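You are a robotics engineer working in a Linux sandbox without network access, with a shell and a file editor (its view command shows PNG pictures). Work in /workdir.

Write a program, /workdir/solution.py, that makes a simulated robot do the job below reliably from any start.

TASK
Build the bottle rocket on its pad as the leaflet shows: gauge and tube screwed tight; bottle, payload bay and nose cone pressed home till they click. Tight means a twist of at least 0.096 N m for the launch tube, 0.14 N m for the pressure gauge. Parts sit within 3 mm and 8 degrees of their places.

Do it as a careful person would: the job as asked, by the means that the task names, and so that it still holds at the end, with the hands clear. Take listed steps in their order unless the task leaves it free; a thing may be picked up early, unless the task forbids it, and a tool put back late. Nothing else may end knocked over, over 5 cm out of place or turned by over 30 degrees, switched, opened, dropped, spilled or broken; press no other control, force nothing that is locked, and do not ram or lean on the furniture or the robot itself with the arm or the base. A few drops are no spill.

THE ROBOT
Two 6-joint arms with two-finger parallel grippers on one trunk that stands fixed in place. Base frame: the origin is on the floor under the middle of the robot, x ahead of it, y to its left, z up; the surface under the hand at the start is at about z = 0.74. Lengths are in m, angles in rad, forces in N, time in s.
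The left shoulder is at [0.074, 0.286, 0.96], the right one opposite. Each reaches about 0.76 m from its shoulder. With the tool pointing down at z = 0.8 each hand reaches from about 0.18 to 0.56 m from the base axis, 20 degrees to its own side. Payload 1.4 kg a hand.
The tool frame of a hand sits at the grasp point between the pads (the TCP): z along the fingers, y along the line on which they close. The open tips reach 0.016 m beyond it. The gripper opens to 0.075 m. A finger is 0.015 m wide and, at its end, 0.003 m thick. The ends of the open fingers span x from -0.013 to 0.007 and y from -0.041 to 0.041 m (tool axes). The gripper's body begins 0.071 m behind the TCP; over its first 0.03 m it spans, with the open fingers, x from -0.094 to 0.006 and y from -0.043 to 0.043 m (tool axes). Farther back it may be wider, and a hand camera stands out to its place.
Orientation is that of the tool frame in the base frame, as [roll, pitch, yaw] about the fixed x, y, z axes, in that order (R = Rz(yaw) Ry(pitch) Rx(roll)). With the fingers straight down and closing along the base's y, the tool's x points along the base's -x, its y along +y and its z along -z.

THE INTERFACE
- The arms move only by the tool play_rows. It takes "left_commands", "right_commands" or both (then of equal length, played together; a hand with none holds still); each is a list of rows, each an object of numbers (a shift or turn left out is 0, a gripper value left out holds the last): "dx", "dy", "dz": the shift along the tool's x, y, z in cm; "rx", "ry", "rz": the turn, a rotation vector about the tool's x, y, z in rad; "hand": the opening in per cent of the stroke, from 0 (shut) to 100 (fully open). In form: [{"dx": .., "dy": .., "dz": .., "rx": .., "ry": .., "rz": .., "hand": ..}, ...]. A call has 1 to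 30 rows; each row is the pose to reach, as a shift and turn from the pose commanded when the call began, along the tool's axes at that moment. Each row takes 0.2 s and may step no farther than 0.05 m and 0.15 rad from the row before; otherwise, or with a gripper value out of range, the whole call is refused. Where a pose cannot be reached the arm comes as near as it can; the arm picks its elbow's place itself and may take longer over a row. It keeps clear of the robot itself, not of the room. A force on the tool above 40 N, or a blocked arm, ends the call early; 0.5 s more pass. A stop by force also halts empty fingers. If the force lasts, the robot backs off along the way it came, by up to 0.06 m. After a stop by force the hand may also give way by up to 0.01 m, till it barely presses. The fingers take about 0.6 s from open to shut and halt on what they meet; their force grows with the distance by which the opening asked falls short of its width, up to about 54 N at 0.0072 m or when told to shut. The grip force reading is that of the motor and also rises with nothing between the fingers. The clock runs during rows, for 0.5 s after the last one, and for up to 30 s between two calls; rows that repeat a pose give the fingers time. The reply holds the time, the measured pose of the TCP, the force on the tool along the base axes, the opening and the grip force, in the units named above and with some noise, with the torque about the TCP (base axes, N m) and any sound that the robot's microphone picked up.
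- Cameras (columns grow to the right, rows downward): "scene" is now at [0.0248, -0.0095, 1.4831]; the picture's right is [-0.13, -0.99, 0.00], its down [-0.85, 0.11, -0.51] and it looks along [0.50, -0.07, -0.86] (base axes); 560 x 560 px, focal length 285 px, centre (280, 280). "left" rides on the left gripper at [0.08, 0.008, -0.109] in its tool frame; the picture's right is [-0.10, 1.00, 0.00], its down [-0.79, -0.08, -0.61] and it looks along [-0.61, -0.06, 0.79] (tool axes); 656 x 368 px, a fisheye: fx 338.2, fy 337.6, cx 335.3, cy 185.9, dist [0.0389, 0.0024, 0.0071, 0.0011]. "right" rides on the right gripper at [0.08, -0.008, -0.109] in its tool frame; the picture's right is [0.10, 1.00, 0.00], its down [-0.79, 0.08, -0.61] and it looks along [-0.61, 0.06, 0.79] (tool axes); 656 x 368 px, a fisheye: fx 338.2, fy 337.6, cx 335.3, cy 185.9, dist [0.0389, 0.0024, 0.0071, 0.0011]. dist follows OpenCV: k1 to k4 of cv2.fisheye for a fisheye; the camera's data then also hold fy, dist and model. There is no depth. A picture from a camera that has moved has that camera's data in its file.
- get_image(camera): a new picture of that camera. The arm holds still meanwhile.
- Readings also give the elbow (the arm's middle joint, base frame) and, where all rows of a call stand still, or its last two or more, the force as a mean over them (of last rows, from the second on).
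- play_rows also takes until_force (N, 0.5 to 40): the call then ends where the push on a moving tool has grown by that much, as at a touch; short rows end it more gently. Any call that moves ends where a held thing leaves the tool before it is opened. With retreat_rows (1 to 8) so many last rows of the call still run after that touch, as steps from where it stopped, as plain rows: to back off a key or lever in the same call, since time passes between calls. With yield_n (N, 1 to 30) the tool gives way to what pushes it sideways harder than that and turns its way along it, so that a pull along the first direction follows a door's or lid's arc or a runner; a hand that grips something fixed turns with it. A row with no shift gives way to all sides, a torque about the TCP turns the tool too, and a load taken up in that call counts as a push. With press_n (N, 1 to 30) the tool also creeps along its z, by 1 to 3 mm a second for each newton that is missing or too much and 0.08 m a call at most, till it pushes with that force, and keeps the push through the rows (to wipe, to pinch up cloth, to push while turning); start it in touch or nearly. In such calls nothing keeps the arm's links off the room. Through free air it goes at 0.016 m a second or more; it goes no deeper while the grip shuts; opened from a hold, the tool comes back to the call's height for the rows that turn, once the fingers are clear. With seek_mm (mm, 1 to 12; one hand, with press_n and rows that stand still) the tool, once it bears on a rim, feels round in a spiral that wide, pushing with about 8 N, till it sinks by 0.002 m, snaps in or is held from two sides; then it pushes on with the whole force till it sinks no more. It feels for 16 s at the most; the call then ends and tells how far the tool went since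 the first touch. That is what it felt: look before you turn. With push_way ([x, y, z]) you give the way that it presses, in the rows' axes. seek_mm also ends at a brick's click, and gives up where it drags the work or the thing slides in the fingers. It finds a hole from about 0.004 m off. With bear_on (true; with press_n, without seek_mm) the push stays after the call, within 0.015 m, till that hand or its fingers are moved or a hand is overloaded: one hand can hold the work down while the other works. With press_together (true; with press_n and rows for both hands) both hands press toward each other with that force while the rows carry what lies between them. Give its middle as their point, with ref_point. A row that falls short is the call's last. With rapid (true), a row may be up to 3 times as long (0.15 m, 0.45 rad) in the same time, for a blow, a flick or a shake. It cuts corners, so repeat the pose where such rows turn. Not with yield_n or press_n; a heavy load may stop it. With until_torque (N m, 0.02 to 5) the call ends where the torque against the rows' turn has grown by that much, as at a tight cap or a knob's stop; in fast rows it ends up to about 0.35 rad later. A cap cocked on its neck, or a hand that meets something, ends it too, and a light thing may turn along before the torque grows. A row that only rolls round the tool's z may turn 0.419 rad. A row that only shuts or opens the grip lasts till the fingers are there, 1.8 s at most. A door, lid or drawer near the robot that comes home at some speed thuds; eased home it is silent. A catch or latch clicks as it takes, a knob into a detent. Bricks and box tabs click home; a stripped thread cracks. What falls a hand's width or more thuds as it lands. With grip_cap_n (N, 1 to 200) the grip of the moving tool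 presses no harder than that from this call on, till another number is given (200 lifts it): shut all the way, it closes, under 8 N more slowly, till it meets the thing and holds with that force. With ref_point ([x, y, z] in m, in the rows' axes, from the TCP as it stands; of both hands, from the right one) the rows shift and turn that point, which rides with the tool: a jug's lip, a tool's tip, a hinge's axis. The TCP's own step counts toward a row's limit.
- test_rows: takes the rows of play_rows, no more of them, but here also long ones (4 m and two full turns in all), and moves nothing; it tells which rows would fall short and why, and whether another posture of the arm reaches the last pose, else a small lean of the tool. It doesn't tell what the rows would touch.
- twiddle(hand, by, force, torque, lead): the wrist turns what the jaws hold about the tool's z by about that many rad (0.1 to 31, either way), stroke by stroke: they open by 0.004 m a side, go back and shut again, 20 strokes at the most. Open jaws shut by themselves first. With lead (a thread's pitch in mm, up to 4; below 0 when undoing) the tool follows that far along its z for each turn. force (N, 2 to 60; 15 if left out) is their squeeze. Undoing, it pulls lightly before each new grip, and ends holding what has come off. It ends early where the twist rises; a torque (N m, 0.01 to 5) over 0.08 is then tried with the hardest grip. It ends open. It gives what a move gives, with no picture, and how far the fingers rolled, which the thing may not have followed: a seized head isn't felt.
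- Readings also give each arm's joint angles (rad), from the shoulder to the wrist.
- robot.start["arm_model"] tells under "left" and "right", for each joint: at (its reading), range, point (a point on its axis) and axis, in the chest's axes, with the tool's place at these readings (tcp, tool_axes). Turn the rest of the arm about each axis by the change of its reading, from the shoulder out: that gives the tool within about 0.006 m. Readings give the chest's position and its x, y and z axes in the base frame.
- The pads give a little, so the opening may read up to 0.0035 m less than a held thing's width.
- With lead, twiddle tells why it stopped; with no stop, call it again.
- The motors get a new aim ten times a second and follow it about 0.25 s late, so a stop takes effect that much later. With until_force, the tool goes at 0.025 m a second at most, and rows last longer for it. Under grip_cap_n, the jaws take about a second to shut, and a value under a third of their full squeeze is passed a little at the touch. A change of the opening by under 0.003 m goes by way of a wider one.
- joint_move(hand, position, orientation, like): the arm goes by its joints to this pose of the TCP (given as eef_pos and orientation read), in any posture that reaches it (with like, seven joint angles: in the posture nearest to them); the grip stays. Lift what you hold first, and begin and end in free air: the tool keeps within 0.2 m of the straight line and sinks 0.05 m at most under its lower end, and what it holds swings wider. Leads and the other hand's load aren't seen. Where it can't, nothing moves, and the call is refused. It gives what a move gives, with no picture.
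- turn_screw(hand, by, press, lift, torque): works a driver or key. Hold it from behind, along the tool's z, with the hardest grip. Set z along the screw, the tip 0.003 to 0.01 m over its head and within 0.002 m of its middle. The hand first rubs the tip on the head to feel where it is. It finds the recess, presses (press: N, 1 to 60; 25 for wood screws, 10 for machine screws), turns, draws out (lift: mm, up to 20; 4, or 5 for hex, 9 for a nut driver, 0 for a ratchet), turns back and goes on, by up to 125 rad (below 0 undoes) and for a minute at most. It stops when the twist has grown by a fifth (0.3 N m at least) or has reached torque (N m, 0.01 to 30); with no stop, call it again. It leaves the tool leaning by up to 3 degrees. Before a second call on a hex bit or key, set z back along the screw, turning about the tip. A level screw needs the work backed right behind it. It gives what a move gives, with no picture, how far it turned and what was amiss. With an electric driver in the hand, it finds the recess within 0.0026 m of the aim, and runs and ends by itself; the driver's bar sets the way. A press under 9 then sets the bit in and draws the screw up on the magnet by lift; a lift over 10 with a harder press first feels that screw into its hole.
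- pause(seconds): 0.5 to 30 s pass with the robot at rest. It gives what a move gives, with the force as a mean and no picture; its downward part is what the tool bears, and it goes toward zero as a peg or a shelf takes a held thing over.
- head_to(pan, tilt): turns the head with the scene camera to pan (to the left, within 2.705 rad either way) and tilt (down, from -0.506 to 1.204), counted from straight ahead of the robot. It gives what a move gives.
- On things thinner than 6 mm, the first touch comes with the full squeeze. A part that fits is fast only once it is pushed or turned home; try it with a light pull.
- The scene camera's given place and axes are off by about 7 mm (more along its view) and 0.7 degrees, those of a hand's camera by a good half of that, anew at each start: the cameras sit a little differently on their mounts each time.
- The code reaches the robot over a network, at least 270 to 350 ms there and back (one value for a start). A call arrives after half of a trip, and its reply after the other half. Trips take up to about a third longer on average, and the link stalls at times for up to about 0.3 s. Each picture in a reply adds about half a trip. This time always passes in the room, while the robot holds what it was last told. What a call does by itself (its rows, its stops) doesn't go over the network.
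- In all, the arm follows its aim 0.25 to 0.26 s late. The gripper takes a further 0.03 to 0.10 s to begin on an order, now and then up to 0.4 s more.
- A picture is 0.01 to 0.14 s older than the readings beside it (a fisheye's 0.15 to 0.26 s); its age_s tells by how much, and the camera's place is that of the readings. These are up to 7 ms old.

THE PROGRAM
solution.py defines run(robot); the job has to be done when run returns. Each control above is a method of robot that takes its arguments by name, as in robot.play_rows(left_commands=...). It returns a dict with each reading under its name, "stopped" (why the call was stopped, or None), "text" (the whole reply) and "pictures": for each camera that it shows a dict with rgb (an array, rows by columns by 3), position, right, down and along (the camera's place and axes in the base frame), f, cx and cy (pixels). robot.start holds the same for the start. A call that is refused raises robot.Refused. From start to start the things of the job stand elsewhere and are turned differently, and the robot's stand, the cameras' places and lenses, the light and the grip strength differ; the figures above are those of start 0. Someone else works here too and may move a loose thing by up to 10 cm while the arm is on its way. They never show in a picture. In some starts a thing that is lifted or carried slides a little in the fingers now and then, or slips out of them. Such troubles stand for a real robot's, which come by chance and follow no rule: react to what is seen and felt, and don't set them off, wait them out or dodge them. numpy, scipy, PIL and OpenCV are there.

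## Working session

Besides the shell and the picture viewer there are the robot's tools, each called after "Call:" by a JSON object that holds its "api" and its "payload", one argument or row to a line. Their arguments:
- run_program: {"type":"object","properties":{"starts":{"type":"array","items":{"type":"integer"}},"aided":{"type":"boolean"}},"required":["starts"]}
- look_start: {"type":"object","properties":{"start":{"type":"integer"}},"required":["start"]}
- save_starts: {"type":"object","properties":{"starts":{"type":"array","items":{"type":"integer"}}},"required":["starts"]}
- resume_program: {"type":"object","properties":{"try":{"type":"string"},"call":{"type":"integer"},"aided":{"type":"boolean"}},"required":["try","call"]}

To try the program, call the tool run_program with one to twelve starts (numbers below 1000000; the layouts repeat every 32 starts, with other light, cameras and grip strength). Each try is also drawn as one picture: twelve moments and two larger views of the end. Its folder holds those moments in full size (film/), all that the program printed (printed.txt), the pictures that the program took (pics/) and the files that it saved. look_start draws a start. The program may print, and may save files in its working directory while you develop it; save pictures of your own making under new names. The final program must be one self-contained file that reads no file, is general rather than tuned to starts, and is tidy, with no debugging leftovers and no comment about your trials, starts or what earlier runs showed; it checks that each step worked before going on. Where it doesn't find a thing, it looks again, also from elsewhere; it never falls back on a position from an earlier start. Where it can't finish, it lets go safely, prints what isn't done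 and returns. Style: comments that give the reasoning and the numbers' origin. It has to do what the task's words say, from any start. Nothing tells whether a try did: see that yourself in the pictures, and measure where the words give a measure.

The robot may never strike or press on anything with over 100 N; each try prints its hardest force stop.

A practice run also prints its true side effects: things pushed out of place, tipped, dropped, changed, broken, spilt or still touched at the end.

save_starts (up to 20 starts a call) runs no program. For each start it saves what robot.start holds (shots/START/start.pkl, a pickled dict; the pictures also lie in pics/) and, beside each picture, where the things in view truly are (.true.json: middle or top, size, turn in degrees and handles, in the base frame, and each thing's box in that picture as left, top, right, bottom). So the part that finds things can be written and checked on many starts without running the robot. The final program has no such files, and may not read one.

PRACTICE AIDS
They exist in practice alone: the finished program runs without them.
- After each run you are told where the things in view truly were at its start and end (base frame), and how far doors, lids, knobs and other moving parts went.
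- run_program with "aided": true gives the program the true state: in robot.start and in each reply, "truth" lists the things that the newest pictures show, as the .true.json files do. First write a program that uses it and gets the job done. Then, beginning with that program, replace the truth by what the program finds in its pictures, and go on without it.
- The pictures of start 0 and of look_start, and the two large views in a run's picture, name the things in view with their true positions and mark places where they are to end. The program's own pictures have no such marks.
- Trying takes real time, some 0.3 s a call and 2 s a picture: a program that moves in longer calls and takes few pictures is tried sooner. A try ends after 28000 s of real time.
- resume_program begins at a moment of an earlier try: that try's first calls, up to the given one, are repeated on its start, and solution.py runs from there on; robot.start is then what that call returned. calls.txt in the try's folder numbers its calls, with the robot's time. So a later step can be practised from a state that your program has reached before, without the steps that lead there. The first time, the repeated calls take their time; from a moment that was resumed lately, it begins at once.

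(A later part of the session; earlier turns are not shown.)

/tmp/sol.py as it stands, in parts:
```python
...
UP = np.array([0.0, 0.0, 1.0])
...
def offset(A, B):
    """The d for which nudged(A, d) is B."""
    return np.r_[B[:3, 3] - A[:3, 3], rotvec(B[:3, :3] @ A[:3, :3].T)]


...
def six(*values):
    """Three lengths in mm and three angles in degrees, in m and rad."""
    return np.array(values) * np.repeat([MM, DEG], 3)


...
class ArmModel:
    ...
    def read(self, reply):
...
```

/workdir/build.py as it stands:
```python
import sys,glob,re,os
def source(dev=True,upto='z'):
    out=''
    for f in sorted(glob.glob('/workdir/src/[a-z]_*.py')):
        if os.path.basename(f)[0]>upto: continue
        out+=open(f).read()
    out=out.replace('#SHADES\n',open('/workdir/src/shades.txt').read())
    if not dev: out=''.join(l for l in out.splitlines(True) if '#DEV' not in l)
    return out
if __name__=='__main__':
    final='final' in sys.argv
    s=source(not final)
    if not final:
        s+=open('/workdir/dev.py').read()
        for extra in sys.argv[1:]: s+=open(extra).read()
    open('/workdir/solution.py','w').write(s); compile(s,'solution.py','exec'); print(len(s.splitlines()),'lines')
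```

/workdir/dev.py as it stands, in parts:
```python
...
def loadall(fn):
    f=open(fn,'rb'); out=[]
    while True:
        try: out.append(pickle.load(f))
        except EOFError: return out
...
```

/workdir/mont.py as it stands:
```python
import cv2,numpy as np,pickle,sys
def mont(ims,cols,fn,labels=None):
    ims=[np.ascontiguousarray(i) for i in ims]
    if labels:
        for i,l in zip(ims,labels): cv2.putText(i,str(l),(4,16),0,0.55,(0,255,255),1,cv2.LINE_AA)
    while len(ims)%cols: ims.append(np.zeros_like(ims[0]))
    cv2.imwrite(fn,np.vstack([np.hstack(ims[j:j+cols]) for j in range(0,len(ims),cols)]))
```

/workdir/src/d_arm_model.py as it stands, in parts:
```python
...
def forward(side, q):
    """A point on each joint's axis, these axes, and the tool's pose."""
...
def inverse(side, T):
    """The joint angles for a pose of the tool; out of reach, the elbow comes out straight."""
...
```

```bash
cd /workdir && cat src/g_sight.py
```

```text
# ---------------------------------------------------------------------------
# Finding things and keeping track of them
# ---------------------------------------------------------------------------

# The colours by which each kind is sought, and the height and half width of that patch in mm.
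# The large and striking come first, so that they are not taken for something smaller.
TELLTALES = dict(
    pad=(['green'], 22, 70), leaflet=(['green'], 41, 32), rack=(['wood', 'red'], 20, 55),
    stand=(['wood'], 20, 35), can=(['blue'], 35, 32), collar=(['yellow'], 28, 26),
    nose=(['red'], 45, 32), bay=(['white'], 22, 30), gauge=(['white', 'black'], 25, 20),
    chute=(['orange'], 22, 15), seal=(['black'], 5, 16), ballast=(['lead'], 12, 21),
    bottle=(['red'], 91, 22), tube=(['white'], 20, 14), fin=(['red'], 10, 22))
LEAFLET_PATCH = (0.143, 0.022, 0.041)       # its dark green picture of the rocket from above
FURNITURE = ('pad', 'leaflet', 'rack', 'stand')
# Scores of View.match(): enough from one picture, enough from several, and proof of absence.
SURE, SEEN, UNSEEN = 0.5, 0.33, -0.15
AREA = (0.49, 0), (0.35, 0.7)       # the middle and the half sizes of where things are sought
first = operator.itemgetter(0)


def resting_poses(kind, fallen):
    """The ways in which a thing may stand or lie on a flat surface, its middle over the origin."""
    yaws = dict(can=np.arange(0, 90, 15), leaflet=np.arange(-115, -64, 5)).get(
        kind, np.arange(0, 360, 15) if kind in FURNITURE + ('fin',) else [0])
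    turns = [rot_z(yaw * DEG) for yaw in yaws]
    if fallen and kind not in FURNITURE:
        if kind in ('gauge', 'collar', 'can', 'bottle', 'bay', 'ballast'):
            turns += [R @ rot_x(TURN / 2) for R in turns]
        rolls = dict(can=[45], fin=[0, 180], seal=[]).get(kind, [0])
        turns += [rot_z(yaw * DEG) @ rot_x(TURN / 4) @ rot_z(roll * DEG)
                  for yaw in range(0, 360, 20) for roll in rolls]
    shape = SHAPES[kind]
    return [frame([*-(R @ shape.centre)[:2], -(shape.corners @ R[2]).min()], R) for R in turns]


class World:
    def __init__(self, start, make_arm):
        self.state = state = Filter()
        self.arms = [make_arm(state, name, start) for name in ('left', 'right')]
        self.head = Node(state, None, camera_pose(start['pictures']['scene']))
        self.head_camera = Node(state, self.head, np.eye(4), six(5, 5, 8, 0.5, 0.5, 0.5))
        self.table_colours = {}
        self.parts = parts = {kind: Thing(state, kind) for kind in TELLTALES
                              if kind not in ('tube', 'fin')}
        parts['socket'] = Thing(state, 'socket', parts['pad'], frame(SOCKET_PLACE),
                                six(1, 1, 0.3, 0, 0, 0))
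        parts['stud'] = Thing(state, 'stud', parts['pad'], frame(STUD_PLACE), six(2, 2, 0.5, 0, 0, 0))
        parts['tube'] = Thing(state, 'tube', parts['stand'], STAND_HOLE, six(2, 2, 0.5, 1, 1, 0))
        self.fins = [Thing(state, 'fin', parts['rack'], slot, six(2, 1, 0.3, 1, 0.3, 1))
                     for slot in RACK_SLOTS]
        self.things = [*parts.values(), *self.fins]
        self.scores = {}
        self.footprint = []     # places where things have stood, which therefore are table

    def bodies(self, camera, without=()):
        return ([body for arm in self.arms for body in arm.bodies(camera) if body[2] not in without]
                + [(thing.shape, thing.pose(), thing) for thing in self.things
                   if thing.known() and thing not in without] + [(TRUNK, np.eye(4), None)])

    def group(self, node):
        """A node with all that rides on it."""
        return [node] + [t for t in self.things if t is not node and t.found and t.rides_on(node)]

    def ground(self, p):
        """The height of what a loose thing would lie on at p."""
        pad = self.parts['pad']
        on_pad = pad.found and (abs(carry(inv(pad.local), p)[:2]) < pad.shape.high[:2]).all()
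        return TABLE + PAD_TOP * on_pad

    def posture(self):
        return [(arm.q, arm.gap) for arm in self.arms], self.head.local

    def revisit(self, views):
        """Each of some views in turn, with the robot as it stood for that picture."""
        now = self.posture()
        for view in [*views, None]:
            joints, self.head.local = view.posture if view else now
            for arm, (arm.q, arm.gap) in zip(self.arms, joints):
                arm.correct(0)
            if view:
                yield view

    def study(self, picture, camera, focus=(), widely=False):
        """Learn from a picture. The things in focus are checked more closely than the rest,
        and sought anew if they are not where they were."""
        view = View(picture, camera, self.posture())
        self.table_colours[camera] = view.read_colours(self.bodies(camera),
                                                       self.table_colours.get(camera))
        self.scores, hints, nodes = {}, {}, []
        fingers = camera.parent.fingers if widely and camera is not self.head_camera else []
        for node in fingers + self.things:
            if node in fingers or node.known() and self.worth_fitting(view, node, focus):
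                if self.track(view, node, node in focus, hints):
                    nodes.append(node)
        self.fit(view, [n for n in nodes if n in fingers or n.known()], hints)
        for thing in focus:
            if not thing.found or not thing.built and self.scores.get(thing, 1) < SEEN and (
                    thing.kind in TELLTALES and thing.parent not in self.arms):
                self.find(thing, [view], SURE)
        return view

    @staticmethod
    def worth_fitting(view, thing, focus):
        middle = thing.middle()
        pixels = thing.shape.radius * view.scale(middle)
        near = any(t.rides_on(thing) for t in focus) or view.scale(middle) > 600 or not focus
        return thing.kind != 'leaflet' and near and pixels > 4 and view.shows(view.project(middle), -0.7 * pixels)

    def pixel_spread(self, view, node, X, own=False):
        """The covariance of where X shows in the picture; with own, from the node's place alone."""
        J = view.slopes(np.array([X, X]), np.eye(2)) @ (node.jacobian() - view.camera.jacobian())
        at = node.at if own else slice(None)
        return J[:, at] @ self.state.P[at, at] @ J[:, at].T

    def track(self, view, node, closely, hints):
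        """Check by its colours where a node shows. Returns whether its edges should be fitted."""
        X = carry(node.pose(), node.shape.centre)
        loose = isinstance(node, Thing) and not isinstance(node.parent, Thing)
        if isinstance(node, Thing) and not (loose or closely):
            if np.trace(self.pixel_spread(view, node, X, own=True)) < 3 ** 2:
                return True
        spread = self.pixel_spread(view, node, X)
        reach = 3 * math.sqrt(np.linalg.eigvalsh(spread)[1]) + 3 + loose * 0.012 * view.scale(X)
        group = self.group(node)
        score, share, shift, noise = view.match([(n.shape, n.pose(), n) for n in group],
                                                self.bodies(view.camera, group), min(reach, 70))
        if shift is None or share < 0.2:
            return False
        if share > 0.4:
            self.scores[node] = score
        if score < 0.15:
            if isinstance(node, Thing) and node.parent is None and score < UNSEEN and share > 0.7:
                self.lose(node)
            return score > -0.1 and np.trace(spread) < 3 ** 2
        if loose and shift @ np.linalg.solve(spread + noise, shift) > 3.5 ** 2:
            node.blur(six(15, 15, 0, 0, 0, 5) if node.parent is None else six(8, 1, 8, 1, 8, 1))
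        hints[node] = node.shape.centre, view.project(X) + shift, noise
        return True

    @staticmethod
    def lose(thing):
        thing.last_place = thing.place()
        thing.parent, thing.found, thing.built = None, False, False

    def trial(self, view, thing, T, reach, detail=26):
        """How well a thing shows within reach of the pose T: the score, its weight as evidence,
        the best pose, and a hint for fit()."""
        group, X = self.group(thing), carry(T, thing.shape.centre)
        pixels = view.scale(X) * thing.shape.radius
        if not view.shows(view.project(X), -0.5 * pixels):
            return 0, 0, T, None
        score, share, shift, noise = view.match(
            [(n.shape, T @ inv(thing.pose()) @ n.pose(), None) for n in group],
            self.bodies(view.camera, group), reach * view.scale(X) + 2, detail)
        if shift is None or share < (0.3 if thing.kind in FURNITURE else 0.5):
            return 0, 0, T, None
        uv = view.project(X) + shift
        return (score, share * min(1, pixels / 16), shifted(T, view.on_plane(uv, X[2]) - X),
                (thing.shape.centre, uv, noise))

    def free(self, thing, T):
        """Whether a thing could be at T without reaching deep into another."""
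        points = carry(T, np.vstack([thing.shape.skin, thing.shape.centre]))
        return all(t.shape.distance(carry(inv(t.pose()), points)).min() > -0.005
                   for t in self.things if t.known() and not t.rides_on(thing))

    def sightings(self, view, thing, fallen):
        """The poses, with their scores, in which a thing would best explain patches of its colour."""
        colours, height, half = TELLTALES[thing.kind]
        poses, reach = resting_poses(thing.kind, fallen), min(0.5 * thing.shape.radius + 0.01, 0.07)
        others = self.bodies(view.camera, self.group(thing))
        for uv in self.patches(view, others, colours, height * MM, half * MM):
            floor = TABLE if thing.kind in FURNITURE else self.ground(view.on_plane(uv, TABLE + 0.02))
            tried = []
            for T in poses:
                patch = carry(T, LEAFLET_PATCH if thing.kind == 'leaflet' else thing.shape.centre)
                up = patch[2] if fallen else height * MM
                T = shifted(T, [*(view.on_plane(uv, floor + up) - patch)[:2], floor])
                tried.append(self.trial(view, thing, T, reach, 16))
            T = max(tried, key=first)[2]
            score, weight, T, _ = max(
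                (self.trial(view, thing, swung(T, carry(T, thing.shape.centre), rot_z(yaw * DEG)),
                            0.3 * reach) for yaw in ((0, -5, 5) if len(poses) > 1 else (0,))), key=first)
            if score > 0.05 and (abs(T[:2, 3] - AREA[0]) < AREA[1]).all() and (
                    thing.kind in FURNITURE or self.free(thing, T)):
                yield score * weight ** 0.3, T

    def find(self, thing, views, needed=SEEN, fallen=True):
        """Put a thing where some views agree best that it is. Returns whether there is such a place."""

        def poll(T):
            votes = [self.trial(view, thing, T, 0.008) for view in self.revisit(views)]
            scores, weights = np.array([vote[:2] for vote in votes]).T
            return scores @ weights / (weights.sum() + 0.1), votes

        poses = [thing.pose()] * thing.found
        polls = [poll(T) for T in poses]
        if not polls or polls[0][0] < SURE + 0.1:
            for _, T in sorted((sighting for view in self.revisit(views)
                                for sighting in self.sightings(view, thing, fallen)), key=first)[::-1]:
                apart = [norm(offset(T, P) / six(15, 15, 15, 30, 30, 30)) for P in poses]
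                if len(poses) < 6 and min(apart, default=9) > 1:
                    poses.append(T)
                    polls.append(poll(T))
        score, votes = max(polls, key=first, default=(-1, None))
        self.polls = [(round(float(s), 2), T[:2, 3].round(2).tolist()) for (s, _), T in zip(polls, poses)] #DEV
        if thing.kind == 'leaflet':
            needed *= 0.5       # its print and the wall behind it cost it half of its score
        if thing.found and (score < needed or score < polls[0][0] + 0.1):
            if polls[0][0] < UNSEEN:
                self.lose(thing)
            return thing.found
        if score < needed:
            return False
        T = max(votes, key=lambda vote: vote[0] * vote[1])[2]
        if len(resting_poses(thing.kind, fallen)) > 1:
            turned = [swung(T, T[:3, 3], rot_z(yaw * DEG)) for yaw in (0, -3, 3, -7, 7)]
            (score, votes), T = max(((poll(T), T) for T in turned), key=lambda p: p[0][0])
        thing.put(None, T, six(30, 30, 0.1, 0, 0, 8) if abs(T[2, 2]) > 0.99 else six(30, 30, 1.5, 4, 4, 12),
                  carry(T, thing.shape.centre))
        thing.found, self.scores[thing] = True, score
        for view, (fits, _, _, hint) in zip(self.revisit(views), votes):
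            if fits > SEEN / 2:
                self.fit(view, self.group(thing), {thing: hint})
        self.footprint.append(thing.place()[:2])
        return True

    @staticmethod
    def patches(view, bodies, colours, height, half):
        """The pixels of up to three patches of these colours that no known body accounts for."""
        cell = max(0.004, half / 4)
        xy = grid(np.subtract(*AREA) - 0.03, (np.add(AREA[1], 0.03) * 2 / cell).astype(int), cell)
        uv = view.project(np.dstack([xy, np.full(xy.shape[:2], TABLE + height)]))
        like = np.max([view.like(COLOURS.index(c), uv) for c in colours], 0) * view.shows(uv)
        likely = like > 0.3
        like[likely] -= view.like(view.cast(bodies, uv[likely])[3], uv[likely])
        like = np.float32(np.maximum(like, 0) * likely)
        inner, outer = (cv2.GaussianBlur(like, (0, 0), k * half / cell) for k in (0.55, 1.5))
        contrast = inner - outer
        peaks = (contrast >= cv2.dilate(contrast, np.ones((7, 7)))) & (contrast > 0.08)
        return uv[peaks][np.argsort(-contrast[peaks])[:3]]

    def fit(self, view, nodes, hints):
        """Update the filter with the nodes' edges, seeking them ever nearer to where they should be."""
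        if not nodes:
            return
        state, total, samples = self.state, np.zeros(len(self.state.P)), {}
        for i, reach in enumerate((0, 8, 5, 3, 2, 2)):
            if i in (1, 3):
                samples = view.outlines(nodes, self.bodies(view.camera))
            H, b, camera = np.zeros_like(state.P), np.zeros_like(total), view.camera.jacobian()
            for node in nodes:
                A, g = self.evidence(view, node, samples.get(node), hints.get(node), reach)
                J = node.jacobian() - camera
                H += J.T @ A @ J
                b += J.T @ g
            P = np.linalg.solve(np.eye(len(H)) + state.P @ H, state.P)
            step = P @ (b + H @ total) - total
            state.correct(step)
            total += step
        state.P = (P + P.T) / 2

    @staticmethod
    def evidence(view, node, samples, hint, reach):
        """What the picture says of a node's twist against the camera: information matrix and vector."""
        T = node.pose()
        A, g = np.zeros((6, 6)), np.zeros(6)
        if samples and len(samples[0]) > 5:
            edges, colours, side = samples
            X, uv, normal, _ = view.edge_places(T, edges)
            miss, quality = view.find_edges(uv, normal, colours, reach)
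            noise = 0.3 * reach
            weight = quality / (1 + (miss / noise) ** 2) ** 1.5 / noise ** 2
            # Blur makes an outline seem up to 0.4 pixels too wide or narrow all round.
            rows = np.c_[view.slopes(X, normal), side]
            A, g = rows.T * weight @ rows, rows.T @ (weight * miss)
            share = A[:6, 6] / (A[6, 6] + 0.4 ** -2)
            A, g = A[:6, :6] - np.outer(share, A[6, :6]), g[:6] - share * g[6]
        if hint:
            X = carry(T, hint[0])
            rows = view.slopes(np.array([X, X]), np.eye(2))
            weighted = np.linalg.solve(hint[2], rows)
            A, g = A + rows.T @ weighted, g + weighted.T @ (hint[1] - view.project(X))
        # However many edges agree, the model's own errors set a floor to what they can tell.
        X = carry(T, node.shape.centre)
        ray = X - view.camera.place()
        across, turn = 0.15 * MM + 0.3 / view.scale(X), 0.1 * DEG + 0.2 * MM / node.shape.radius
        floor = pose_twists(X, onto(UP, ray)) * [across, across, across + 0.002 * norm(ray), *[turn] * 3]
        damp = np.linalg.inv(np.eye(6) + A @ floor @ floor.T)
        return damp @ A, damp @ g
```

```bash
cd /workdir && ls runs | tr '\n' ' '; echo; grep -l seek_mm runs/*/calls.txt | tr '\n' ' '; echo; grep -h -i "seek\|felt\|spiral" runs/*/printed.txt | cut -c1-260 | head -30; ls *.py
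```

```text
002_start1 004_start0 005_start0 006_start0 007_start0 007_start4 008_start4 009_start4 010_start4 011_start4 012_start4 013_start4 014_start4 015_start4 016_start4 017_start4 018_start4 019_start4 020_start4 021_start4 022_start4 022_start7 023_start0 023_start1 023_start2 024_start1 024_start11 024_start14 024_start17 024_start22 024_start23 024_start24 024_start28 024_start5 024_start9 025_start4 026_start4 027_start4 027_start9 

arm1.py
build.py
dev.py
e1.py
e2.py
geo.py
gfit.py
gmm.py
h2.py
kin0.py
ks.py
lg.py
lib0.py
lib1.py
mont.py
off.py
reg.py
sfm.py
sh.py
solution.py
sv.py
t.py
t2.py
tab.py
train.py
```

```bash
cd /workdir && cat src/h_space.py; sed -n 1,134p src/a_base.py | grep -n "^def \|^[A-Z_, ]* = " 
```

```text
# ---------------------------------------------------------------------------
# Keeping clear of things
# ---------------------------------------------------------------------------

ROOMY = 0.035       # clearances are not told apart beyond this
STROKE = 0.075      # the gripper's full opening


def finger_balls():
    """Balls (x, y, z, radius) that fill the finger on the +y side."""
    balls = []
    for z in (13.7, 8, 1, -7, -15, -24, -34, -45, -55):
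        front, back, inner, outer, thin = (np.interp(-z, -FINGER[:, 0], c) for c in FINGER.T[1:])
        for share in np.linspace(0, 1, math.ceil((front - back) / (9 - min(z, 0) / 8)) + 1):
            r = (outer + share * (thin - outer) - inner) / 2
            balls.append((front - r + share * (back - front + 2 * r), inner + r, z, r))
    return np.array(balls) * MM


FINGER_BALLS = finger_balls()
# The gripper's body, its motor, the camera and its stalk; all are 4 mm larger than life.
BODY_BALLS = np.array(
    [(x, y, -84, 22) for x in (-78, -56, -32, -10) for y in (-38, -13, 13, 38)]
    + [(-44, 0, z, 42) for z in (-125, -160)] + [(80, y, -110, 19) for y in (-7, 7)]
    + [(x, 0, -128 + x / 5, 12) for x in (5, 25, 45, 62)]) * MM


def hand_balls(gap, load=np.zeros((0, 4))):
    """The hand's balls and those of its load, for an opening or for each of a stack of openings."""
    balls = np.vstack([BODY_BALLS, load, FINGER_BALLS, FINGER_BALLS * [1, -1, 1, 1]])
    side = np.repeat([0, 0.5, -0.5], [len(BODY_BALLS) + len(load), len(FINGER_BALLS), len(FINGER_BALLS)])
    return balls + np.multiply.outer(gap, np.outer(side, [0, 1, 0, 0]))


def link_balls(points):
    """Balls along the forearm and the wrist."""
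    share = np.linspace(0, 1, 6)[:, None]
    line = points[..., 2:3, :] * (1 - share) + points[..., 3:4, :] * share
    line = np.concatenate([line, points[..., 4:5, :]], -2)
    return np.concatenate([line, np.full(line.shape[:-1] + (1,), 0.055)], -1)


def placed(T, balls):
    centres = carry(T, balls[..., :3])
    return np.concatenate([centres, np.broadcast_to(balls[..., 3:], centres.shape[:-1] + (1,))], -1)


class Space:
    """What one arm has to keep clear of."""

    def __init__(self, world, arm, ignore=(), loaded=False, other_arm=True):
        self.arm = arm
        self.solids = [(inv(t.pose()), t.shape) for t in world.things if t.known()
                       and not any(t.rides_on(n) for n in (*ignore, *world.arms))] + [(np.eye(4), TRUNK)]
        self.load = np.vstack([np.zeros((0, 4))] + [np.pad(carry(t.local, t.shape.skin), ((0, 0), (0, 1)))
                                                    for t in world.things if loaded and t.parent is arm])
        other = world.arms[world.arms[0] is arm]
        self.other = np.vstack([link_balls(other.points), placed(other.tool, BODY_BALLS[::3]),
                                [[*other.tool[:3, 3], 0.05]]]) if other_arm else np.zeros((0, 4))

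    def clearance(self, q, gap, grazing=False):
        """How far the arm stays from everything, for each of a stack of joint readings.

        With grazing, the fingertips may come down to the table."""
        points, _, tool = self.arm.chain(q)
        balls = np.concatenate([link_balls(points), placed(tool, hand_balls(gap, self.load))], 1)
        centres, radii = balls[..., :3].reshape(-1, 3), balls[..., 3].ravel()
        room = centres[:, 2] - radii - TABLE
        if grazing:
            room[(radii < 0.005) & (room > -0.0015)] += 0.01
        room = np.minimum(room, ROOMY)
        for T, shape in self.solids:
            middle = carry(inv(T), shape.centre)
            near = np.flatnonzero(centres[:, 2] - radii < middle[2] + shape.radius + ROOMY)
            near = near[norm(centres[near] - middle) - radii[near] < shape.radius + ROOMY]
            if len(near):
                room[near] = np.minimum(room[near], shape.distance(carry(T, centres[near])) - radii[near])
        room = room.reshape(len(q), -1).min(1)
        coarse = balls[:, ::3]
        if len(self.other):
            apart = norm(coarse[:, :, None, :3] - self.other[:, :3]) - self.other[:, 3] - 0.02
            room = np.minimum(room, (apart.min(2) - coarse[..., 3]).min(1))
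        # The arm's own foot is a column 0.05 m in radius under its shoulder.
        camera = carry(tool, BODY_BALLS[18, :3]) - shoulder(self.arm.side)
        return np.minimum(room, np.where(camera[:, 2] < 0.08, norm(camera[:, :2]) - 0.07, ROOMY))

    def sweep(self, a, b):
        """Joint readings from a to b, close enough together for nothing to slip between them."""
        return np.linspace(a, b, 2 + int(self.length(a, b) / 0.008))

    @staticmethod
    def length(a, b):
        """About how far the hand's farthest point goes; the figures are each joint's lever."""
        return norm((a - b) * [0.5, 0.5, 0.4, 0.24, 0.18, 0.12])

    def stops(self, start, goal):
        """Where a path may turn: above and behind both of its ends, and high over the table."""
        arm, poses = self.arm, []
        for q in (start, goal):
            T = arm.chain(q)[2]
            back, home = -T[:3, 2], -level(q[0])
            poses += [shifted(T, way * far) for far in (0.03, 0.07, 0.13, 0.2)
                      for way in (UP, back, unit(UP + home), unit(UP + 3 * home))]
        for bearing in np.linspace(start[0], goal[0], 3):
            poses += [frame(shoulder(arm.side) + out * level(bearing) + up * UP, pointing(bearing, tilt))
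                      for out, up, tilt in ((0.3, 0, 0.1), (0.45, 0.03, 0.55), (0.33, 0.17, 0.5),
                                            (0.48, 0.17, 0.9))]
        stops = arm.solve(np.array(poses))
        return np.vstack([start, goal, stops[slack(stops) > 0.03]])

    def path(self, goal, gap):
        """The shortest way by some stops that keeps clear, as closely spaced joint readings."""
        stops = self.stops(self.arm.q, goal)
        ends, at_ends = self.arm.chain(stops[:2])[2][:, :3, 3], self.clearance(stops[:2], gap)

        def spare(q, wanted):
            """Near its ends a path can't be asked for more room than the ends have."""
            away = norm(self.arm.chain(q)[2][:, None, :3, 3] - ends)
            asked = at_ends - 0.0015 + wanted * 10 * np.maximum(away - 0.05, 0)
            return self.clearance(q, gap) - np.minimum(wanted, asked.min(1))

        for wanted in (0.025, 0.008):
            cost = self.length(stops[:, None], stops) + 0.03
            bad = spare(stops, wanted) < 0
            cost[bad] = cost[:, bad] = 0
            proved = set()
            for _ in range(120):
                _, before = dijkstra(cost, indices=1, return_predecessors=True)
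                if before[0] < 0:
                    break
                route = [0]
                while route[-1] != 1:
                    route.append(before[route[-1]])
                legs = list(zip(route, route[1:]))
                for i, j in legs:
                    if (i, j) not in proved and spare(self.sweep(stops[i], stops[j]), wanted).min() < 0:
                        cost[i, j] = cost[j, i] = 0
                        break
                    proved.add((i, j))
                else:
                    return np.vstack([self.sweep(stops[i], stops[j])[1:] for i, j in legs])
        raise Trouble(f'no clear way for the {self.arm.name} arm')
14:MM = 1e-3
15:DEG = math.pi / 180
16:TURN = 2 * math.pi
17:TABLE = 0.74
18:UP = np.array([0.0, 0.0, 1.0])
29:def frame(p=(0, 0, 0), R=np.eye(3)):
31:    T = np.zeros(np.broadcast_shapes(p.shape[:-1], R.shape[:-2]) + (4, 4))
36:def rot(w):
40:    K = np.array([[0, -z, y], [z, 0, -x], [-y, x, 0]]) / a
44:def rot_about(k, a):
46:    R = np.zeros(np.shape(a) + (3, 3))
57:def rotvec(R):
61:def inv(T):
62:    R = T[..., :3, :3].swapaxes(-1, -2)
66:def carry(T, points):
73:def nudged(T, d):
78:def offset(A, B):
83:def shifted(T, d):
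87:def swung(T, centre, R):
92:def norm(v):
96:def unit(v):
100:def wrap(a, period=TURN):
104:def heading(v):
108:def level(a):
112:def lean(T):
116:def onto(a, b):
122:def twists(axes, points):
127:def pose_twists(origin, axes=np.eye(3)):
132:def six(*values):
```

```bash
cd /workdir && cat src/d_arm_model.py && cat off.py | head -40 && cat > an1.py <<'EOF'
exec(open('off.py').read())
np.set_printoptions(precision=2, suppress=True, linewidth=200)
for run in ['027_start9','027_start4','026_start4']:
    M=loadall(f'runs/{run}/moves.pkl')
    for name,side in (('left',1),('right',-1)):
        m=[x for x in M if x['arm']==name]
        if len(m)<30: continue
        q=np.array([x['q'] for x in m]); qc=np.array([inverse(side,x['cmd']) for x in m]); lag=qc-q
        pts,ax,tool=forward(side,q)
        tau=np.array([[a@(np.cross(t[:3,3]-p,x['force'])+x['moment']) for a,p in zip(A,P)] for A,P,t,x in zip(ax,pts,tool,m)])
        ok=np.array([not x['stopped'] for x in m])
        print(run,name,len(m))
        for j in range(6):
            A=np.c_[lag[ok,j],np.ones(ok.sum())]; c=np.linalg.lstsq(A,-tau[ok,j],rcond=None)[0]
            dq=np.diff(q[:,j],prepend=q[0,j]); up=ok&(dq>0.004); dn=ok&(dq<-0.004)
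            print('  j',j,'k %.1f off %.2f res %.2f'%(c[0],c[1],np.std(A@c+tau[ok,j])),' lag up',np.percentile(lag[up,j]*1e3,[16,50,84]) if up.any() else '','down',np.percentile(lag[dn,j]*1e3,[16,50,84]) if dn.any() else '')
EOF
export OMP_NUM_THREADS=1 OPENBLAS_NUM_THREADS=1; python3 an1.py
```

```text
# ---------------------------------------------------------------------------
# The arms' kinematics
# ---------------------------------------------------------------------------

# Link lengths and joint ranges are those of robot.start["arm_model"]. The angles here are the
# right arm's six moving joints; the left arm is the same arm on the other side.
DOWN = np.diag([-1.0, 1.0, -1.0])
UPPER_ARM, FOREARM, WRIST_LINK = 0.264, np.array([0.245, 0, 0.06]), 0.074
WRIST = np.array([-0.044, 0, -0.1663])      # where the last two axes meet, in the tool's frame
# The elbow is kept from straightening fully, and from folding the hand into the upper arm.
JOINT_LOW = np.array([-1.9, -1.51, 0.36, -1.51, 0.35, -2.03])
JOINT_HIGH = np.array([1.9, 2.03, 2.66, 1.51, 2.79, 2.03])


def shoulder(side):
    return np.array([0.06, 0.3 * side, 0.96])


def pointing(yaw, tilt):
    """The tool's axes with the fingers leaning from straight down by tilt, toward yaw."""
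    return rot_z(yaw) @ rot_y(-tilt) @ DOWN


def forward(side, q):
    """A point on each joint's axis, these axes, and the tool's pose."""
    q = np.moveaxis(q, -1, 0)
    R0 = rot_z(q[0])
    R1, R2 = R0 @ rot_y(q[1]), R0 @ rot_y(q[1] + q[2] - TURN / 4)
    R3 = R0 @ rot_y(q[1] + q[2] + q[3] - TURN / 2)
    R4 = R3 @ rot_x(TURN / 4 - q[4])
    R5 = R4 @ rot_z(-q[5]) @ DOWN
    links = [shoulder(side) + 0 * R0[..., 0], 0.02 * R0[..., 0], UPPER_ARM * R1[..., 2],
             R2 @ FOREARM, -WRIST_LINK * R3[..., 2], 0 * R0[..., 0]]
    points = np.cumsum(np.stack(links, -2), -2)
    axes = np.stack([R0[..., 2], R0[..., 1], R0[..., 1], R0[..., 1], -R3[..., 0], R5[..., 2]], -2)
    return points, axes, frame(points[..., 5, :] - R5 @ WRIST, R5)


def inverse(side, T):
    """The joint angles for a pose of the tool; out of reach, the elbow comes out straight."""
    wrist = carry(T, WRIST) - shoulder(side)
    q0 = heading(wrist)
    M = rot_z(-q0) @ T[..., :3, :3] @ DOWN
    pitch = np.arctan2(M[..., 0, 2], M[..., 2, 2])
    aside = -np.arcsin(np.clip(M[..., 1, 2], -1, 1))
    N = rot_x(-aside) @ rot_y(-pitch) @ M
    out = norm(wrist[..., :2]) - 0.02 + WRIST_LINK * np.sin(pitch)
    high = wrist[..., 2] + WRIST_LINK * np.cos(pitch)
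    a, b = UPPER_ARM, norm(FOREARM)
    bend = np.arccos(np.clip((out ** 2 + high ** 2 - a * a - b * b) / (2 * a * b), -1, 1))
    q1 = np.arctan2(out, high) - np.arctan2(b * np.sin(bend), a + b * np.cos(bend))
    q2 = bend + math.atan2(FOREARM[2], FOREARM[0])
    return np.stack([q0, q1, q2, pitch - q1 - q2 + TURN / 2, TURN / 4 - aside,
                     -heading(N[..., 0])], -1)


def slack(q):
    """How far the nearest joint is from the end of its range."""
    return np.minimum(q - JOINT_LOW, JOINT_HIGH - q).min(-1)


def weight_torques(q):
    """Roughly the torques, in N m, that the arm's own weight puts on joints 1 to 4."""
    _, q1, q2, q3, q4, _ = np.moveaxis(q, -1, 0)
    pitch = q1 + q2 + q3 - TURN / 2
    third = -np.sin(pitch) * (0.8 + 0.53 * np.sin(q4))
    second = third + 17.6 * (FOREARM[0] * np.sin(q1 + q2) - FOREARM[2] * np.cos(q1 + q2))
    return np.stack([second + 7.5 * np.sin(q1), second, third,
                     0.53 * np.cos(pitch) * np.cos(q4)], -1)
# offline helpers: exec'd on top of the program's source
import sys,pickle,json,time,os,glob
sys.path.insert(0,'/workdir')
import build as _b
open('/tmp/sol.py','w').write(_b.source(upto=os.environ.get('UPTO','z')))
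exec(compile(open('/tmp/sol.py').read(),'/tmp/sol.py','exec'))
from mont import mont
np.set_printoptions(precision=2,suppress=True,linewidth=200)
NAMES={'launch pad':'pad','neck seal':'seal','release collar':'collar','fin can':'can','rocket fin':'fin','ballast weight':'ballast','rolled parachute':'chute','launch tube':'tube','rocket bottle':'bottle','payload bay':'bay','nose cone':'nose','pressure gauge':'gauge','fin holder':'rack','bottle holder':'stand'}
def truepose(t):
    n=NAMES[t['name']]; R=rot_z(t['yaw']*DEG); p=np.array([*t['centre'][:2],t['foot_top_z'][0]])
    if n=='pad': p=p-R@[0.010,0,0]
    if n=='fin': p=p-R@[0.0275,0,0]
    return n,frame(p,R)
def layout(i):
    import tab; T=tab.things(i%32); out={}
    for k,t in T.items():
        if k!='fins': n,P=truepose(t); out[n]=P
    if 'rack' not in out:
        P=[truepose(t)[1] for t in T['fins']]
        out['rack']=frame([*(np.mean([p[:3,3] for p in P],0)+P[0][:3,0]*.0255)[:2],TABLE],P[0][:3,:3])
    P=out['tube']; out['stand']=frame([*(P[:3,3]-P[:3,0]*.05)[:2],TABLE],P[:3,:3]@rot_z(TURN/2))
    return out
def overlay(w,view,zoom=1,crop=None,gamma=.8):
    im=(255*(np.clip(view.rgb[:,:,::-1],0,255)/255.)**gamma).astype(np.uint8)
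    o=np.zeros(2)
    if crop: o=np.array(crop[:2]); im=im[crop[1]:crop[3],crop[0]:crop[2]]
    im=cv2.resize(im,None,fx=zoom,fy=zoom,interpolation=cv2.INTER_CUBIC)
    nodes=[t for t in w.things if t.known()]+(view.camera.parent.fingers if view.camera is not w.head_camera else [])
    for n,(e,c,s) in view.outlines(nodes,w.bodies(view.camera)).items():
        for p,cc in zip(view.project(carry(n.pose(),e[:,:3])),c):
            cv2.circle(im,tuple((((p-o+.5)*zoom-.5)*16).astype(int).tolist()),int(6+4*zoom),(255,255,0) if cc[0]!=cc[1] else (255,0,255),-1,cv2.LINE_AA,4)
    return im
_d=open('/workdir/dev.py').read()
exec(_d[_d.index('def snapshot'):_d.index('class Tap')]); exec(_d[_d.index('def loadall'):_d.index('CPU=[0]')])
from PIL import Image
class FakeRobot:
    def __init__(s,i=0): s.start=pickle.load(open(f'/workdir/shots/{i}/start.pkl','rb'))
def rundir(r):
    return glob.glob(f'/workdir/runs/{r}')[0] if '_' in str(r) else sorted(glob.glob(f'/workdir/runs/{int(r):03d}_*'))[0]
027_start9 left 1008
  j 0 k 70.5 off 0.05 res 0.46  lag up [0.84 2.34 4.84] down [-3.45 -1.77 -0.51]
  j 1 k 20.7 off 0.09 res 0.92  lag up [ 3.43  8.65 13.35] down [-0.18  4.17  7.91]
  j 2 k 45.9 off 0.10 res 1.06  lag up [-5.4   6.66 14.88] down [-18.53  -7.43   0.76]
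  j 3 k -4.5 off -0.01 res 0.81  lag up [ 0.85 17.34 35.03] down [-19.69  -5.87   9.39]
  j 4 k 1.3 off -0.06 res 0.19  lag up [ 5.98 15.78 22.62] down [-4.27 -1.11  4.22]
  j 5 k 9.0 off -0.02 res 0.12  lag up [14.52 20.54 25.69] down [-4.54 -1.87  4.22]
027_start9 right 197
  j 0 k 36.2 off 0.07 res 0.30  lag up [-0.41  2.92  4.25] down [-3.86 -0.96  1.51]
  j 1 k 71.9 off -0.54 res 0.64  lag up [11.83 15.41 19.5 ] down [-4.21 -0.87  1.72]
  j 2 k 56.2 off 0.43 res 0.95  lag up [-10.64  -3.17   4.43] down [-12.14  -5.98   8.1 ]
  j 3 k 5.6 off 0.04 res 0.69  lag up [-5.76  1.54  6.53] down [-10.75  -3.39   1.91]
  j 4 k 5.9 off -0.00 res 0.09  lag up [-0.66  1.61  6.05] down [-1.91  0.6   2.83]
  j 5 k 3.4 off 0.01 res 0.04  lag up [0.27 1.58 4.21] down [-6.52 -4.39 -2.86]
027_start4 left 61
  j 0 k -6.4 off -0.01 res 0.21  lag up [-1.41  1.56  2.82] down [-3.97  1.48  3.14]
  j 1 k 13.8 off 0.08 res 0.56  lag up [-0.47  6.76  9.81] down [-11.84  -3.51  -1.28]
  j 2 k 35.4 off 0.15 res 0.84  lag up [-2.61  4.8  13.35] down [-12.12  -5.95   2.09]
  j 3 k -7.1 off 0.04 res 0.69  lag up [-1.36  6.5  10.79] down [-13.91  -4.18   1.41]
  j 4 k 2.0 off -0.01 res 0.09  lag up [-2.08 -0.25  2.82] down [-2.62  1.53  3.6 ]
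  j 5 k 5.2 off 0.00 res 0.07  lag up [-2.14  2.87  6.83] down [-2.77 -1.89 -0.49]
027_start4 right 78
  j 0 k -7.9 off 0.02 res 0.24  lag up [-0.45  1.28  3.45] down [-4.57 -2.6   0.23]
  j 1 k -1.2 off 0.01 res 0.46  lag up [-1.78  3.94 11.5 ] down [-7.32 -4.92 -2.67]
  j 2 k 26.5 off 0.10 res 0.93  lag up [-2.64  1.09  5.86] down [-11.39   1.38   4.55]
  j 3 k 17.8 off 0.11 res 0.63  lag up [-4.16  1.08  6.9 ] down [-5.92 -2.09  3.7 ]
  j 4 k 2.0 off -0.01 res 0.11  lag up [-4.86  0.14  4.67] down [-5.16 -4.54 -1.02]
  j 5 k 6.7 off -0.00 res 0.10  lag up [ 1.84 17.33 38.07] down [-8.33 -3.44  0.69]
026_start4 left 125
  j 0 k 13.6 off 0.05 res 0.27  lag up [-2.79  2.27  5.96] down [-2.72 -0.64  3.52]
  j 1 k 1.1 off -0.16 res 0.58  lag up [ 1.49  9.91 19.49] down [-9.19 -4.72  4.91]
  j 2 k 26.0 off 0.07 res 0.88  lag up [-13.62  -0.7    7.87] down [-21.76 -10.9    2.7 ]
  j 3 k -16.3 off -0.03 res 0.67  lag up [0.29 4.6  9.6 ] down [-9.25 -1.85  6.66]
  j 4 k -1.6 off -0.03 res 0.10  lag up [0.05 2.44 4.47] down [-3.61 -1.3   2.69]
  j 5 k 6.8 off -0.03 res 0.09  lag up [ 0.18 11.51 35.85] down [-1.38  2.76  9.2 ]
026_start4 right 209
  j 0 k 31.0 off 0.01 res 0.23  lag up [-0.    2.6   4.42] down [-7.58 -2.48  1.18]
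  j 1 k 1.8 off -0.08 res 0.43  lag up [-0.02  5.72  8.98] down [-6.8  -5.43 -1.25]
  j 2 k 35.6 off 0.05 res 0.82  lag up [-7.36 -2.98  1.65] down [-19.32  -7.87  -1.25]
  j 3 k -4.1 off -0.11 res 0.58  lag up [-4.8   1.    6.45] down [-2.08  2.1   5.26]
  j 4 k 7.7 off -0.03 res 0.10  lag up [-6.96 -0.57  6.63] down [-4.72 -1.96  1.96]
  j 5 k 5.0 off -0.01 res 0.10  lag up [ 5.33 27.92 35.06] down [-3.66 -0.69  6.2 ]
```

```bash
cd /workdir && grep -n "lower \|circle" runs/027_start9/printed.txt | cut -c1-150 | head -14; cat > an1.py <<'EOF'
exec(open('off.py').read())
np.set_printoptions(precision=1, suppress=True, linewidth=200)
import sys
M=loadall(f'runs/{sys.argv[1]}/moves.pkl')
for x in M:
    if int(sys.argv[2])<=x['n']<=int(sys.argv[3]):
        side=1 if x['arm']=='left' else -1
        lag=inverse(side,x['cmd'])-x['q']; P,A,t=forward(side,x['q'])
        jz=np.array([a@np.cross(t[:3,3]-p,-UP) for a,p in zip(A,P)])
        print(x['n'],'lag',lag*1e3,'Jz cm',jz[1:4]*100,'cart',offset(x['read'],x['cmd'])/six(*[1]*6),'F',x['force'],'M',x['moment']*10)
EOF
export OMP_NUM_THREADS=1 OPENBLAS_NUM_THREADS=1; python3 an1.py 027_start9 1100 1135 | cut -c1-220
```

```text
10:[49] lower gauge off [-0.7  0.1  0.   0.1  0.4 -0.1] h 18.1
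245:[384] lower tube off [-0.4  0.4  0.   0.2  0.2 -0. ] h 19.3
904:[1107] lower seal off [-0.4  0.5  0.   0.1  0.2  0.1] h 83.6
909:[1112]   circle h 77.4 off [ 1.8  1.6 -0.1  0.6 -1.  -0.1] F [-1.2 -0.7  2.4]
911:[1114]   circle h 76.8 off [ 3.1  2.1 -0.1  0.7 -1.1 -0.1] F [1.1 0.7 3.7]
913:[1116]   circle h 76.0 off [ 4.2  3.2 -0.1  1.  -1.3  0. ] F [2.2 1.4 4.1]
921:[1129] lower seal off [-0.  -0.2 -0.   0.2 -0.1 -0.2] h 84.4
927:[1135]   circle h 75.6 off [ 2.   2.2 -0.1  0.5 -1.   0.2] F [-0.7 -0.5  4.2]
929:[1137]   circle h 74.4 off [ 4.2  2.9 -0.1  0.6 -1.4  0.2] F [-0.6 -1.   3.3]
931:[1139]   circle h 73.9 off [ 5.2  3.6 -0.2  0.7 -1.4  0.2] F [2.3 0.3 3.9]
939:[1151] lower seal off [-0.2 -0.3 -0.   0.1 -0.3 -0. ] h 84.2
945:[1157]   circle h 76.5 off [ 0.7  1.7 -0.1  0.3 -0.5 -0. ] F [2.2 1.7 2.8]
947:[1159]   circle h 76.6 off [ 2.2  1.8 -0.1  0.4 -0.7 -0.2] F [-1.  -0.1  3. ]
949:[1161]   circle h 75.4 off [ 3.5  2.5 -0.1  0.6 -0.9 -0.2] F [-0.6  0.4  3.9]
1100 lag [ -6.9  14.3 -12.6  -0.3  -1.9  -4.1] Jz cm [53.3 36.  11.2] cart [ 4.1 -1.8 -3.1 -0.1  0.  -0.1] F [-0.5 -0.5  0.1] M [-0.2  0.4  0.1]
1102 lag [-2.1 11.3 -2.7 -3.7  1.7 -1.3] Jz cm [53.4 35.9 11.1] cart [ 1.5 -0.8 -4.7 -0.3  0.2 -0.1] F [-1.7  0.   0.9] M [ 0.1 -0.1  0. ]
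1103 lag [-1.  12.9 -3.6 -0.3  5.6 -0.9] Jz cm [53.6 35.8 11.1] cart [ 0.9 -1.3 -5.6 -0.5  0.3 -0.2] F [-0.2 -0.9  0.4] M [-0.3  0.4 -0.2]
1104 lag [-0.1 12.4 -0.7 -1.9  7.2 -0.2] Jz cm [53.6 35.8 11.2] cart [ 0.4 -1.3 -6.2 -0.6  0.3 -0.2] F [-0.6  0.4  0.7] M [-0.1  0.4 -0.3]
1106 lag [ -2.2   8.4   6.  -11.2   5.4  -1.8] Jz cm [53.5 35.6 11. ] cart [ 1.3 -1.8 -5.5 -0.4 -0.  -0.2] F [-0.1  0.3  0.9] M [-0.5  0.2  0.2]
1107 lag [ -2.1   6.1   9.4 -15.2   8.9  -2.1] Jz cm [53.5 35.5 10.9] cart [ 1.7 -2.2 -5.  -0.4 -0.2 -0.3] F [-0.5  0.5  0.8] M [-0.1  0.6 -0.3]
1108 lag [ -1.5   8.2  10.9 -14.8   9.3  -1.7] Jz cm [53.5 35.5 11. ] cart [ 0.9 -2.3 -6.7 -0.5 -0.1 -0.3] F [0.5 0.7 1.1] M [-0.4  0.   0. ]
1109 lag [ -2.7  13.2   9.8 -13.    4.8  -4.6] Jz cm [53.6 35.6 11.1] cart [ 0.4 -2.7 -9.1 -0.6  0.3 -0.1] F [5.1 3.  1.5] M [-0.2  0.6 -0.1]
1110 lag [ -2.2  17.7  11.8 -14.    4.   -5.7] Jz cm [53.6 35.6 11.2] cart [ -0.5  -2.8 -12.1  -0.8   0.5  -0. ] F [-0.2  0.6  4.6] M [ 0.1  0.5 -0.1]
1111 lag [ -2.9  23.7  10.7 -11.8   4.8  -4.7] Jz cm [53.7 35.7 11.3] cart [ -0.9  -3.7 -15.2  -1.    0.9  -0.1] F [ 0.3 -0.4  3.2] M [-0.1  0.8 -0.1]
1112 lag [-3.  25.9  2.5  0.1  4.8 -4.9] Jz cm [53.7 35.8 11.4] cart [ -1.3  -4.  -14.8  -1.2   1.2  -0.1] F [-1.2 -0.7  2.4] M [0.  0.3 0.3]
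1113 lag [-3.3 28.4  7.2 -7.1  4.6 -5.2] Jz cm [53.8 35.8 11.4] cart [ -1.3  -4.1 -17.   -1.2   1.2  -0.1] F [-1.6  0.5  3.2] M [-0.3  0.7 -0.3]
1114 lag [-2.5 24.3 10.8 -3.7  5.2 -4.6] Jz cm [53.9 35.8 11.5] cart [ -2.7  -4.5 -16.5  -1.3   1.3  -0.1] F [1.1 0.7 3.7] M [ 0.2  0.9 -0.2]
1115 lag [-2.6 24.7 12.  -5.2  5.1 -4.8] Jz cm [53.9 35.8 11.5] cart [ -2.6  -4.6 -16.9  -1.3   1.3  -0.1] F [-0.4  0.   3.9] M [ 0.2  0.3 -0.1]
1116 lag [-2.5 21.5 11.9  3.   7.2 -4.7] Jz cm [54.  35.9 11.6] cart [ -3.7  -5.6 -16.1  -1.5   1.5  -0.2] F [2.2 1.4 4.1] M [0.1 0.9 0.4]
1117 lag [-3.9 22.8 12.1  3.5  7.6 -4.3] Jz cm [54.1 35.9 11.7] cart [ -3.5  -6.5 -17.   -1.6   1.6  -0.3] F [1.7 0.8 2.9] M [-0.4  1.1  0.2]
1118 lag [ 0.7 11.6 -2.   1.9  8.  -3.6] Jz cm [54.1 36.  11.7] cart [-0.2 -1.4 -5.8 -0.8  0.3 -0.1] F [3.6 2.9 0.4] M [-0.5  0.4 -0.5]
1119 lag [-3.  -2.1 -6.3 -2.2  2.  -3.3] Jz cm [53.8 36.  11.4] cart [ 3.1 -0.6  3.7  0.2 -0.6 -0.1] F [ 1.3  0.9 -0.9] M [ 0.4 -0.1  0. ]
1121 lag [ -1.    8.3 -15.7  14.    1.7  -1.7] Jz cm [53.4 35.7 10.9] cart [ 0.9 -0.5 -0.4 -0.3  0.2 -0. ] F [ 0.7 -0.4  1. ] M [0.  0.3 0.3]
1123 lag [-0.7 11.4 -9.7  4.3  4.6 -1. ] Jz cm [53.4 35.6 10.8] cart [ 1.3 -0.5 -3.1 -0.4  0.2 -0.1] F [1.  0.6 0.2] M [-0.3  0.4  0.4]
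1124 lag [-1.2 12.  -4.7 -4.1  8.9 -1.7] Jz cm [53.4 35.4 10.6] cart [ 2.3 -1.2 -4.3 -0.5 -0.1 -0.3] F [-6.8 -4.1 -0.3] M [ 0.2 -0.8  0.2]
1125 lag [-3.1 11.1  4.5 -7.3  5.3 -4.1] Jz cm [53.6 35.5 10.7] cart [ 1.1 -2.6 -6.8 -0.6  0.2 -0.2] F [2.2 0.6 2. ] M [-0.3  0.5  0.5]
1126 lag [-0.4 14.5 -3.  -2.6  3.5 -5.6] Jz cm [53.4 35.4 10.7] cart [ 0.8 -0.8 -6.4 -0.6  0.2  0.1] F [3.2 3.2 0.9] M [-0.4  0.2 -0.3]
1127 lag [-2.1 16.7 -9.4  0.5  2.1 -7.3] Jz cm [53.4 35.3 10.7] cart [ 1.9 -1.  -5.7 -0.5  0.2  0.1] F [ 2.3  1.8 -0.1] M [ 0.  -0.2  0. ]
1129 lag [-0.1 17.9 -9.   3.1  3.6 -8.5] Jz cm [53.4 35.3 10.7] cart [ 0.8 -0.7 -6.8 -0.7  0.3  0.3] F [2.1 0.2 0.2] M [-0.1  0.4  0.1]
1130 lag [ -1.2  17.2 -10.5   3.3   3.6  -8.6] Jz cm [53.4 35.2 10.7] cart [ 1.5 -1.  -5.9 -0.7  0.2  0.2] F [-0.6 -0.8  0.5] M [ 0.1  0.2 -0.3]
1131 lag [-1.9 17.2 -4.9  0.2  3.1 -4.4] Jz cm [53.5 35.2 10.7] cart [ 0.7 -1.6 -7.5 -0.6  0.4 -0. ] F [-6.5 -4.7  0.1] M [ 0.5 -0.4  0.5]
1132 lag [ -2.2  20.8   4.8 -11.3   2.8  -2.5] Jz cm [53.5 35.2 10.7] cart [  0.3  -2.  -11.6  -0.6   0.6  -0.1] F [0.  0.4 1.8] M [-0.4  0.4  0.5]
1133 lag [ -2.   26.8   4.6 -12.    3.   -2.3] Jz cm [53.6 35.3 10.9] cart [ -0.2  -2.1 -14.7  -0.8   0.8  -0.1] F [-0.7 -0.5  3.8] M [-0.4  0.5  0.1]
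1134 lag [-2.5 30.1  5.3 -9.1  6.1 -1.2] Jz cm [53.7 35.4 11. ] cart [ -0.8  -3.4 -17.   -1.1   1.1  -0.3] F [-2.8 -1.6  3.2] M [-0.4  0.4  0. ]
1135 lag [-3.  32.5 -0.3 -0.9  3.3 -2.5] Jz cm [53.7 35.5 11.1] cart [ -1.3  -3.5 -17.2  -1.2   1.4  -0.2] F [-0.7 -0.5  4.2] M [-0.2  0.7  0. ]
```

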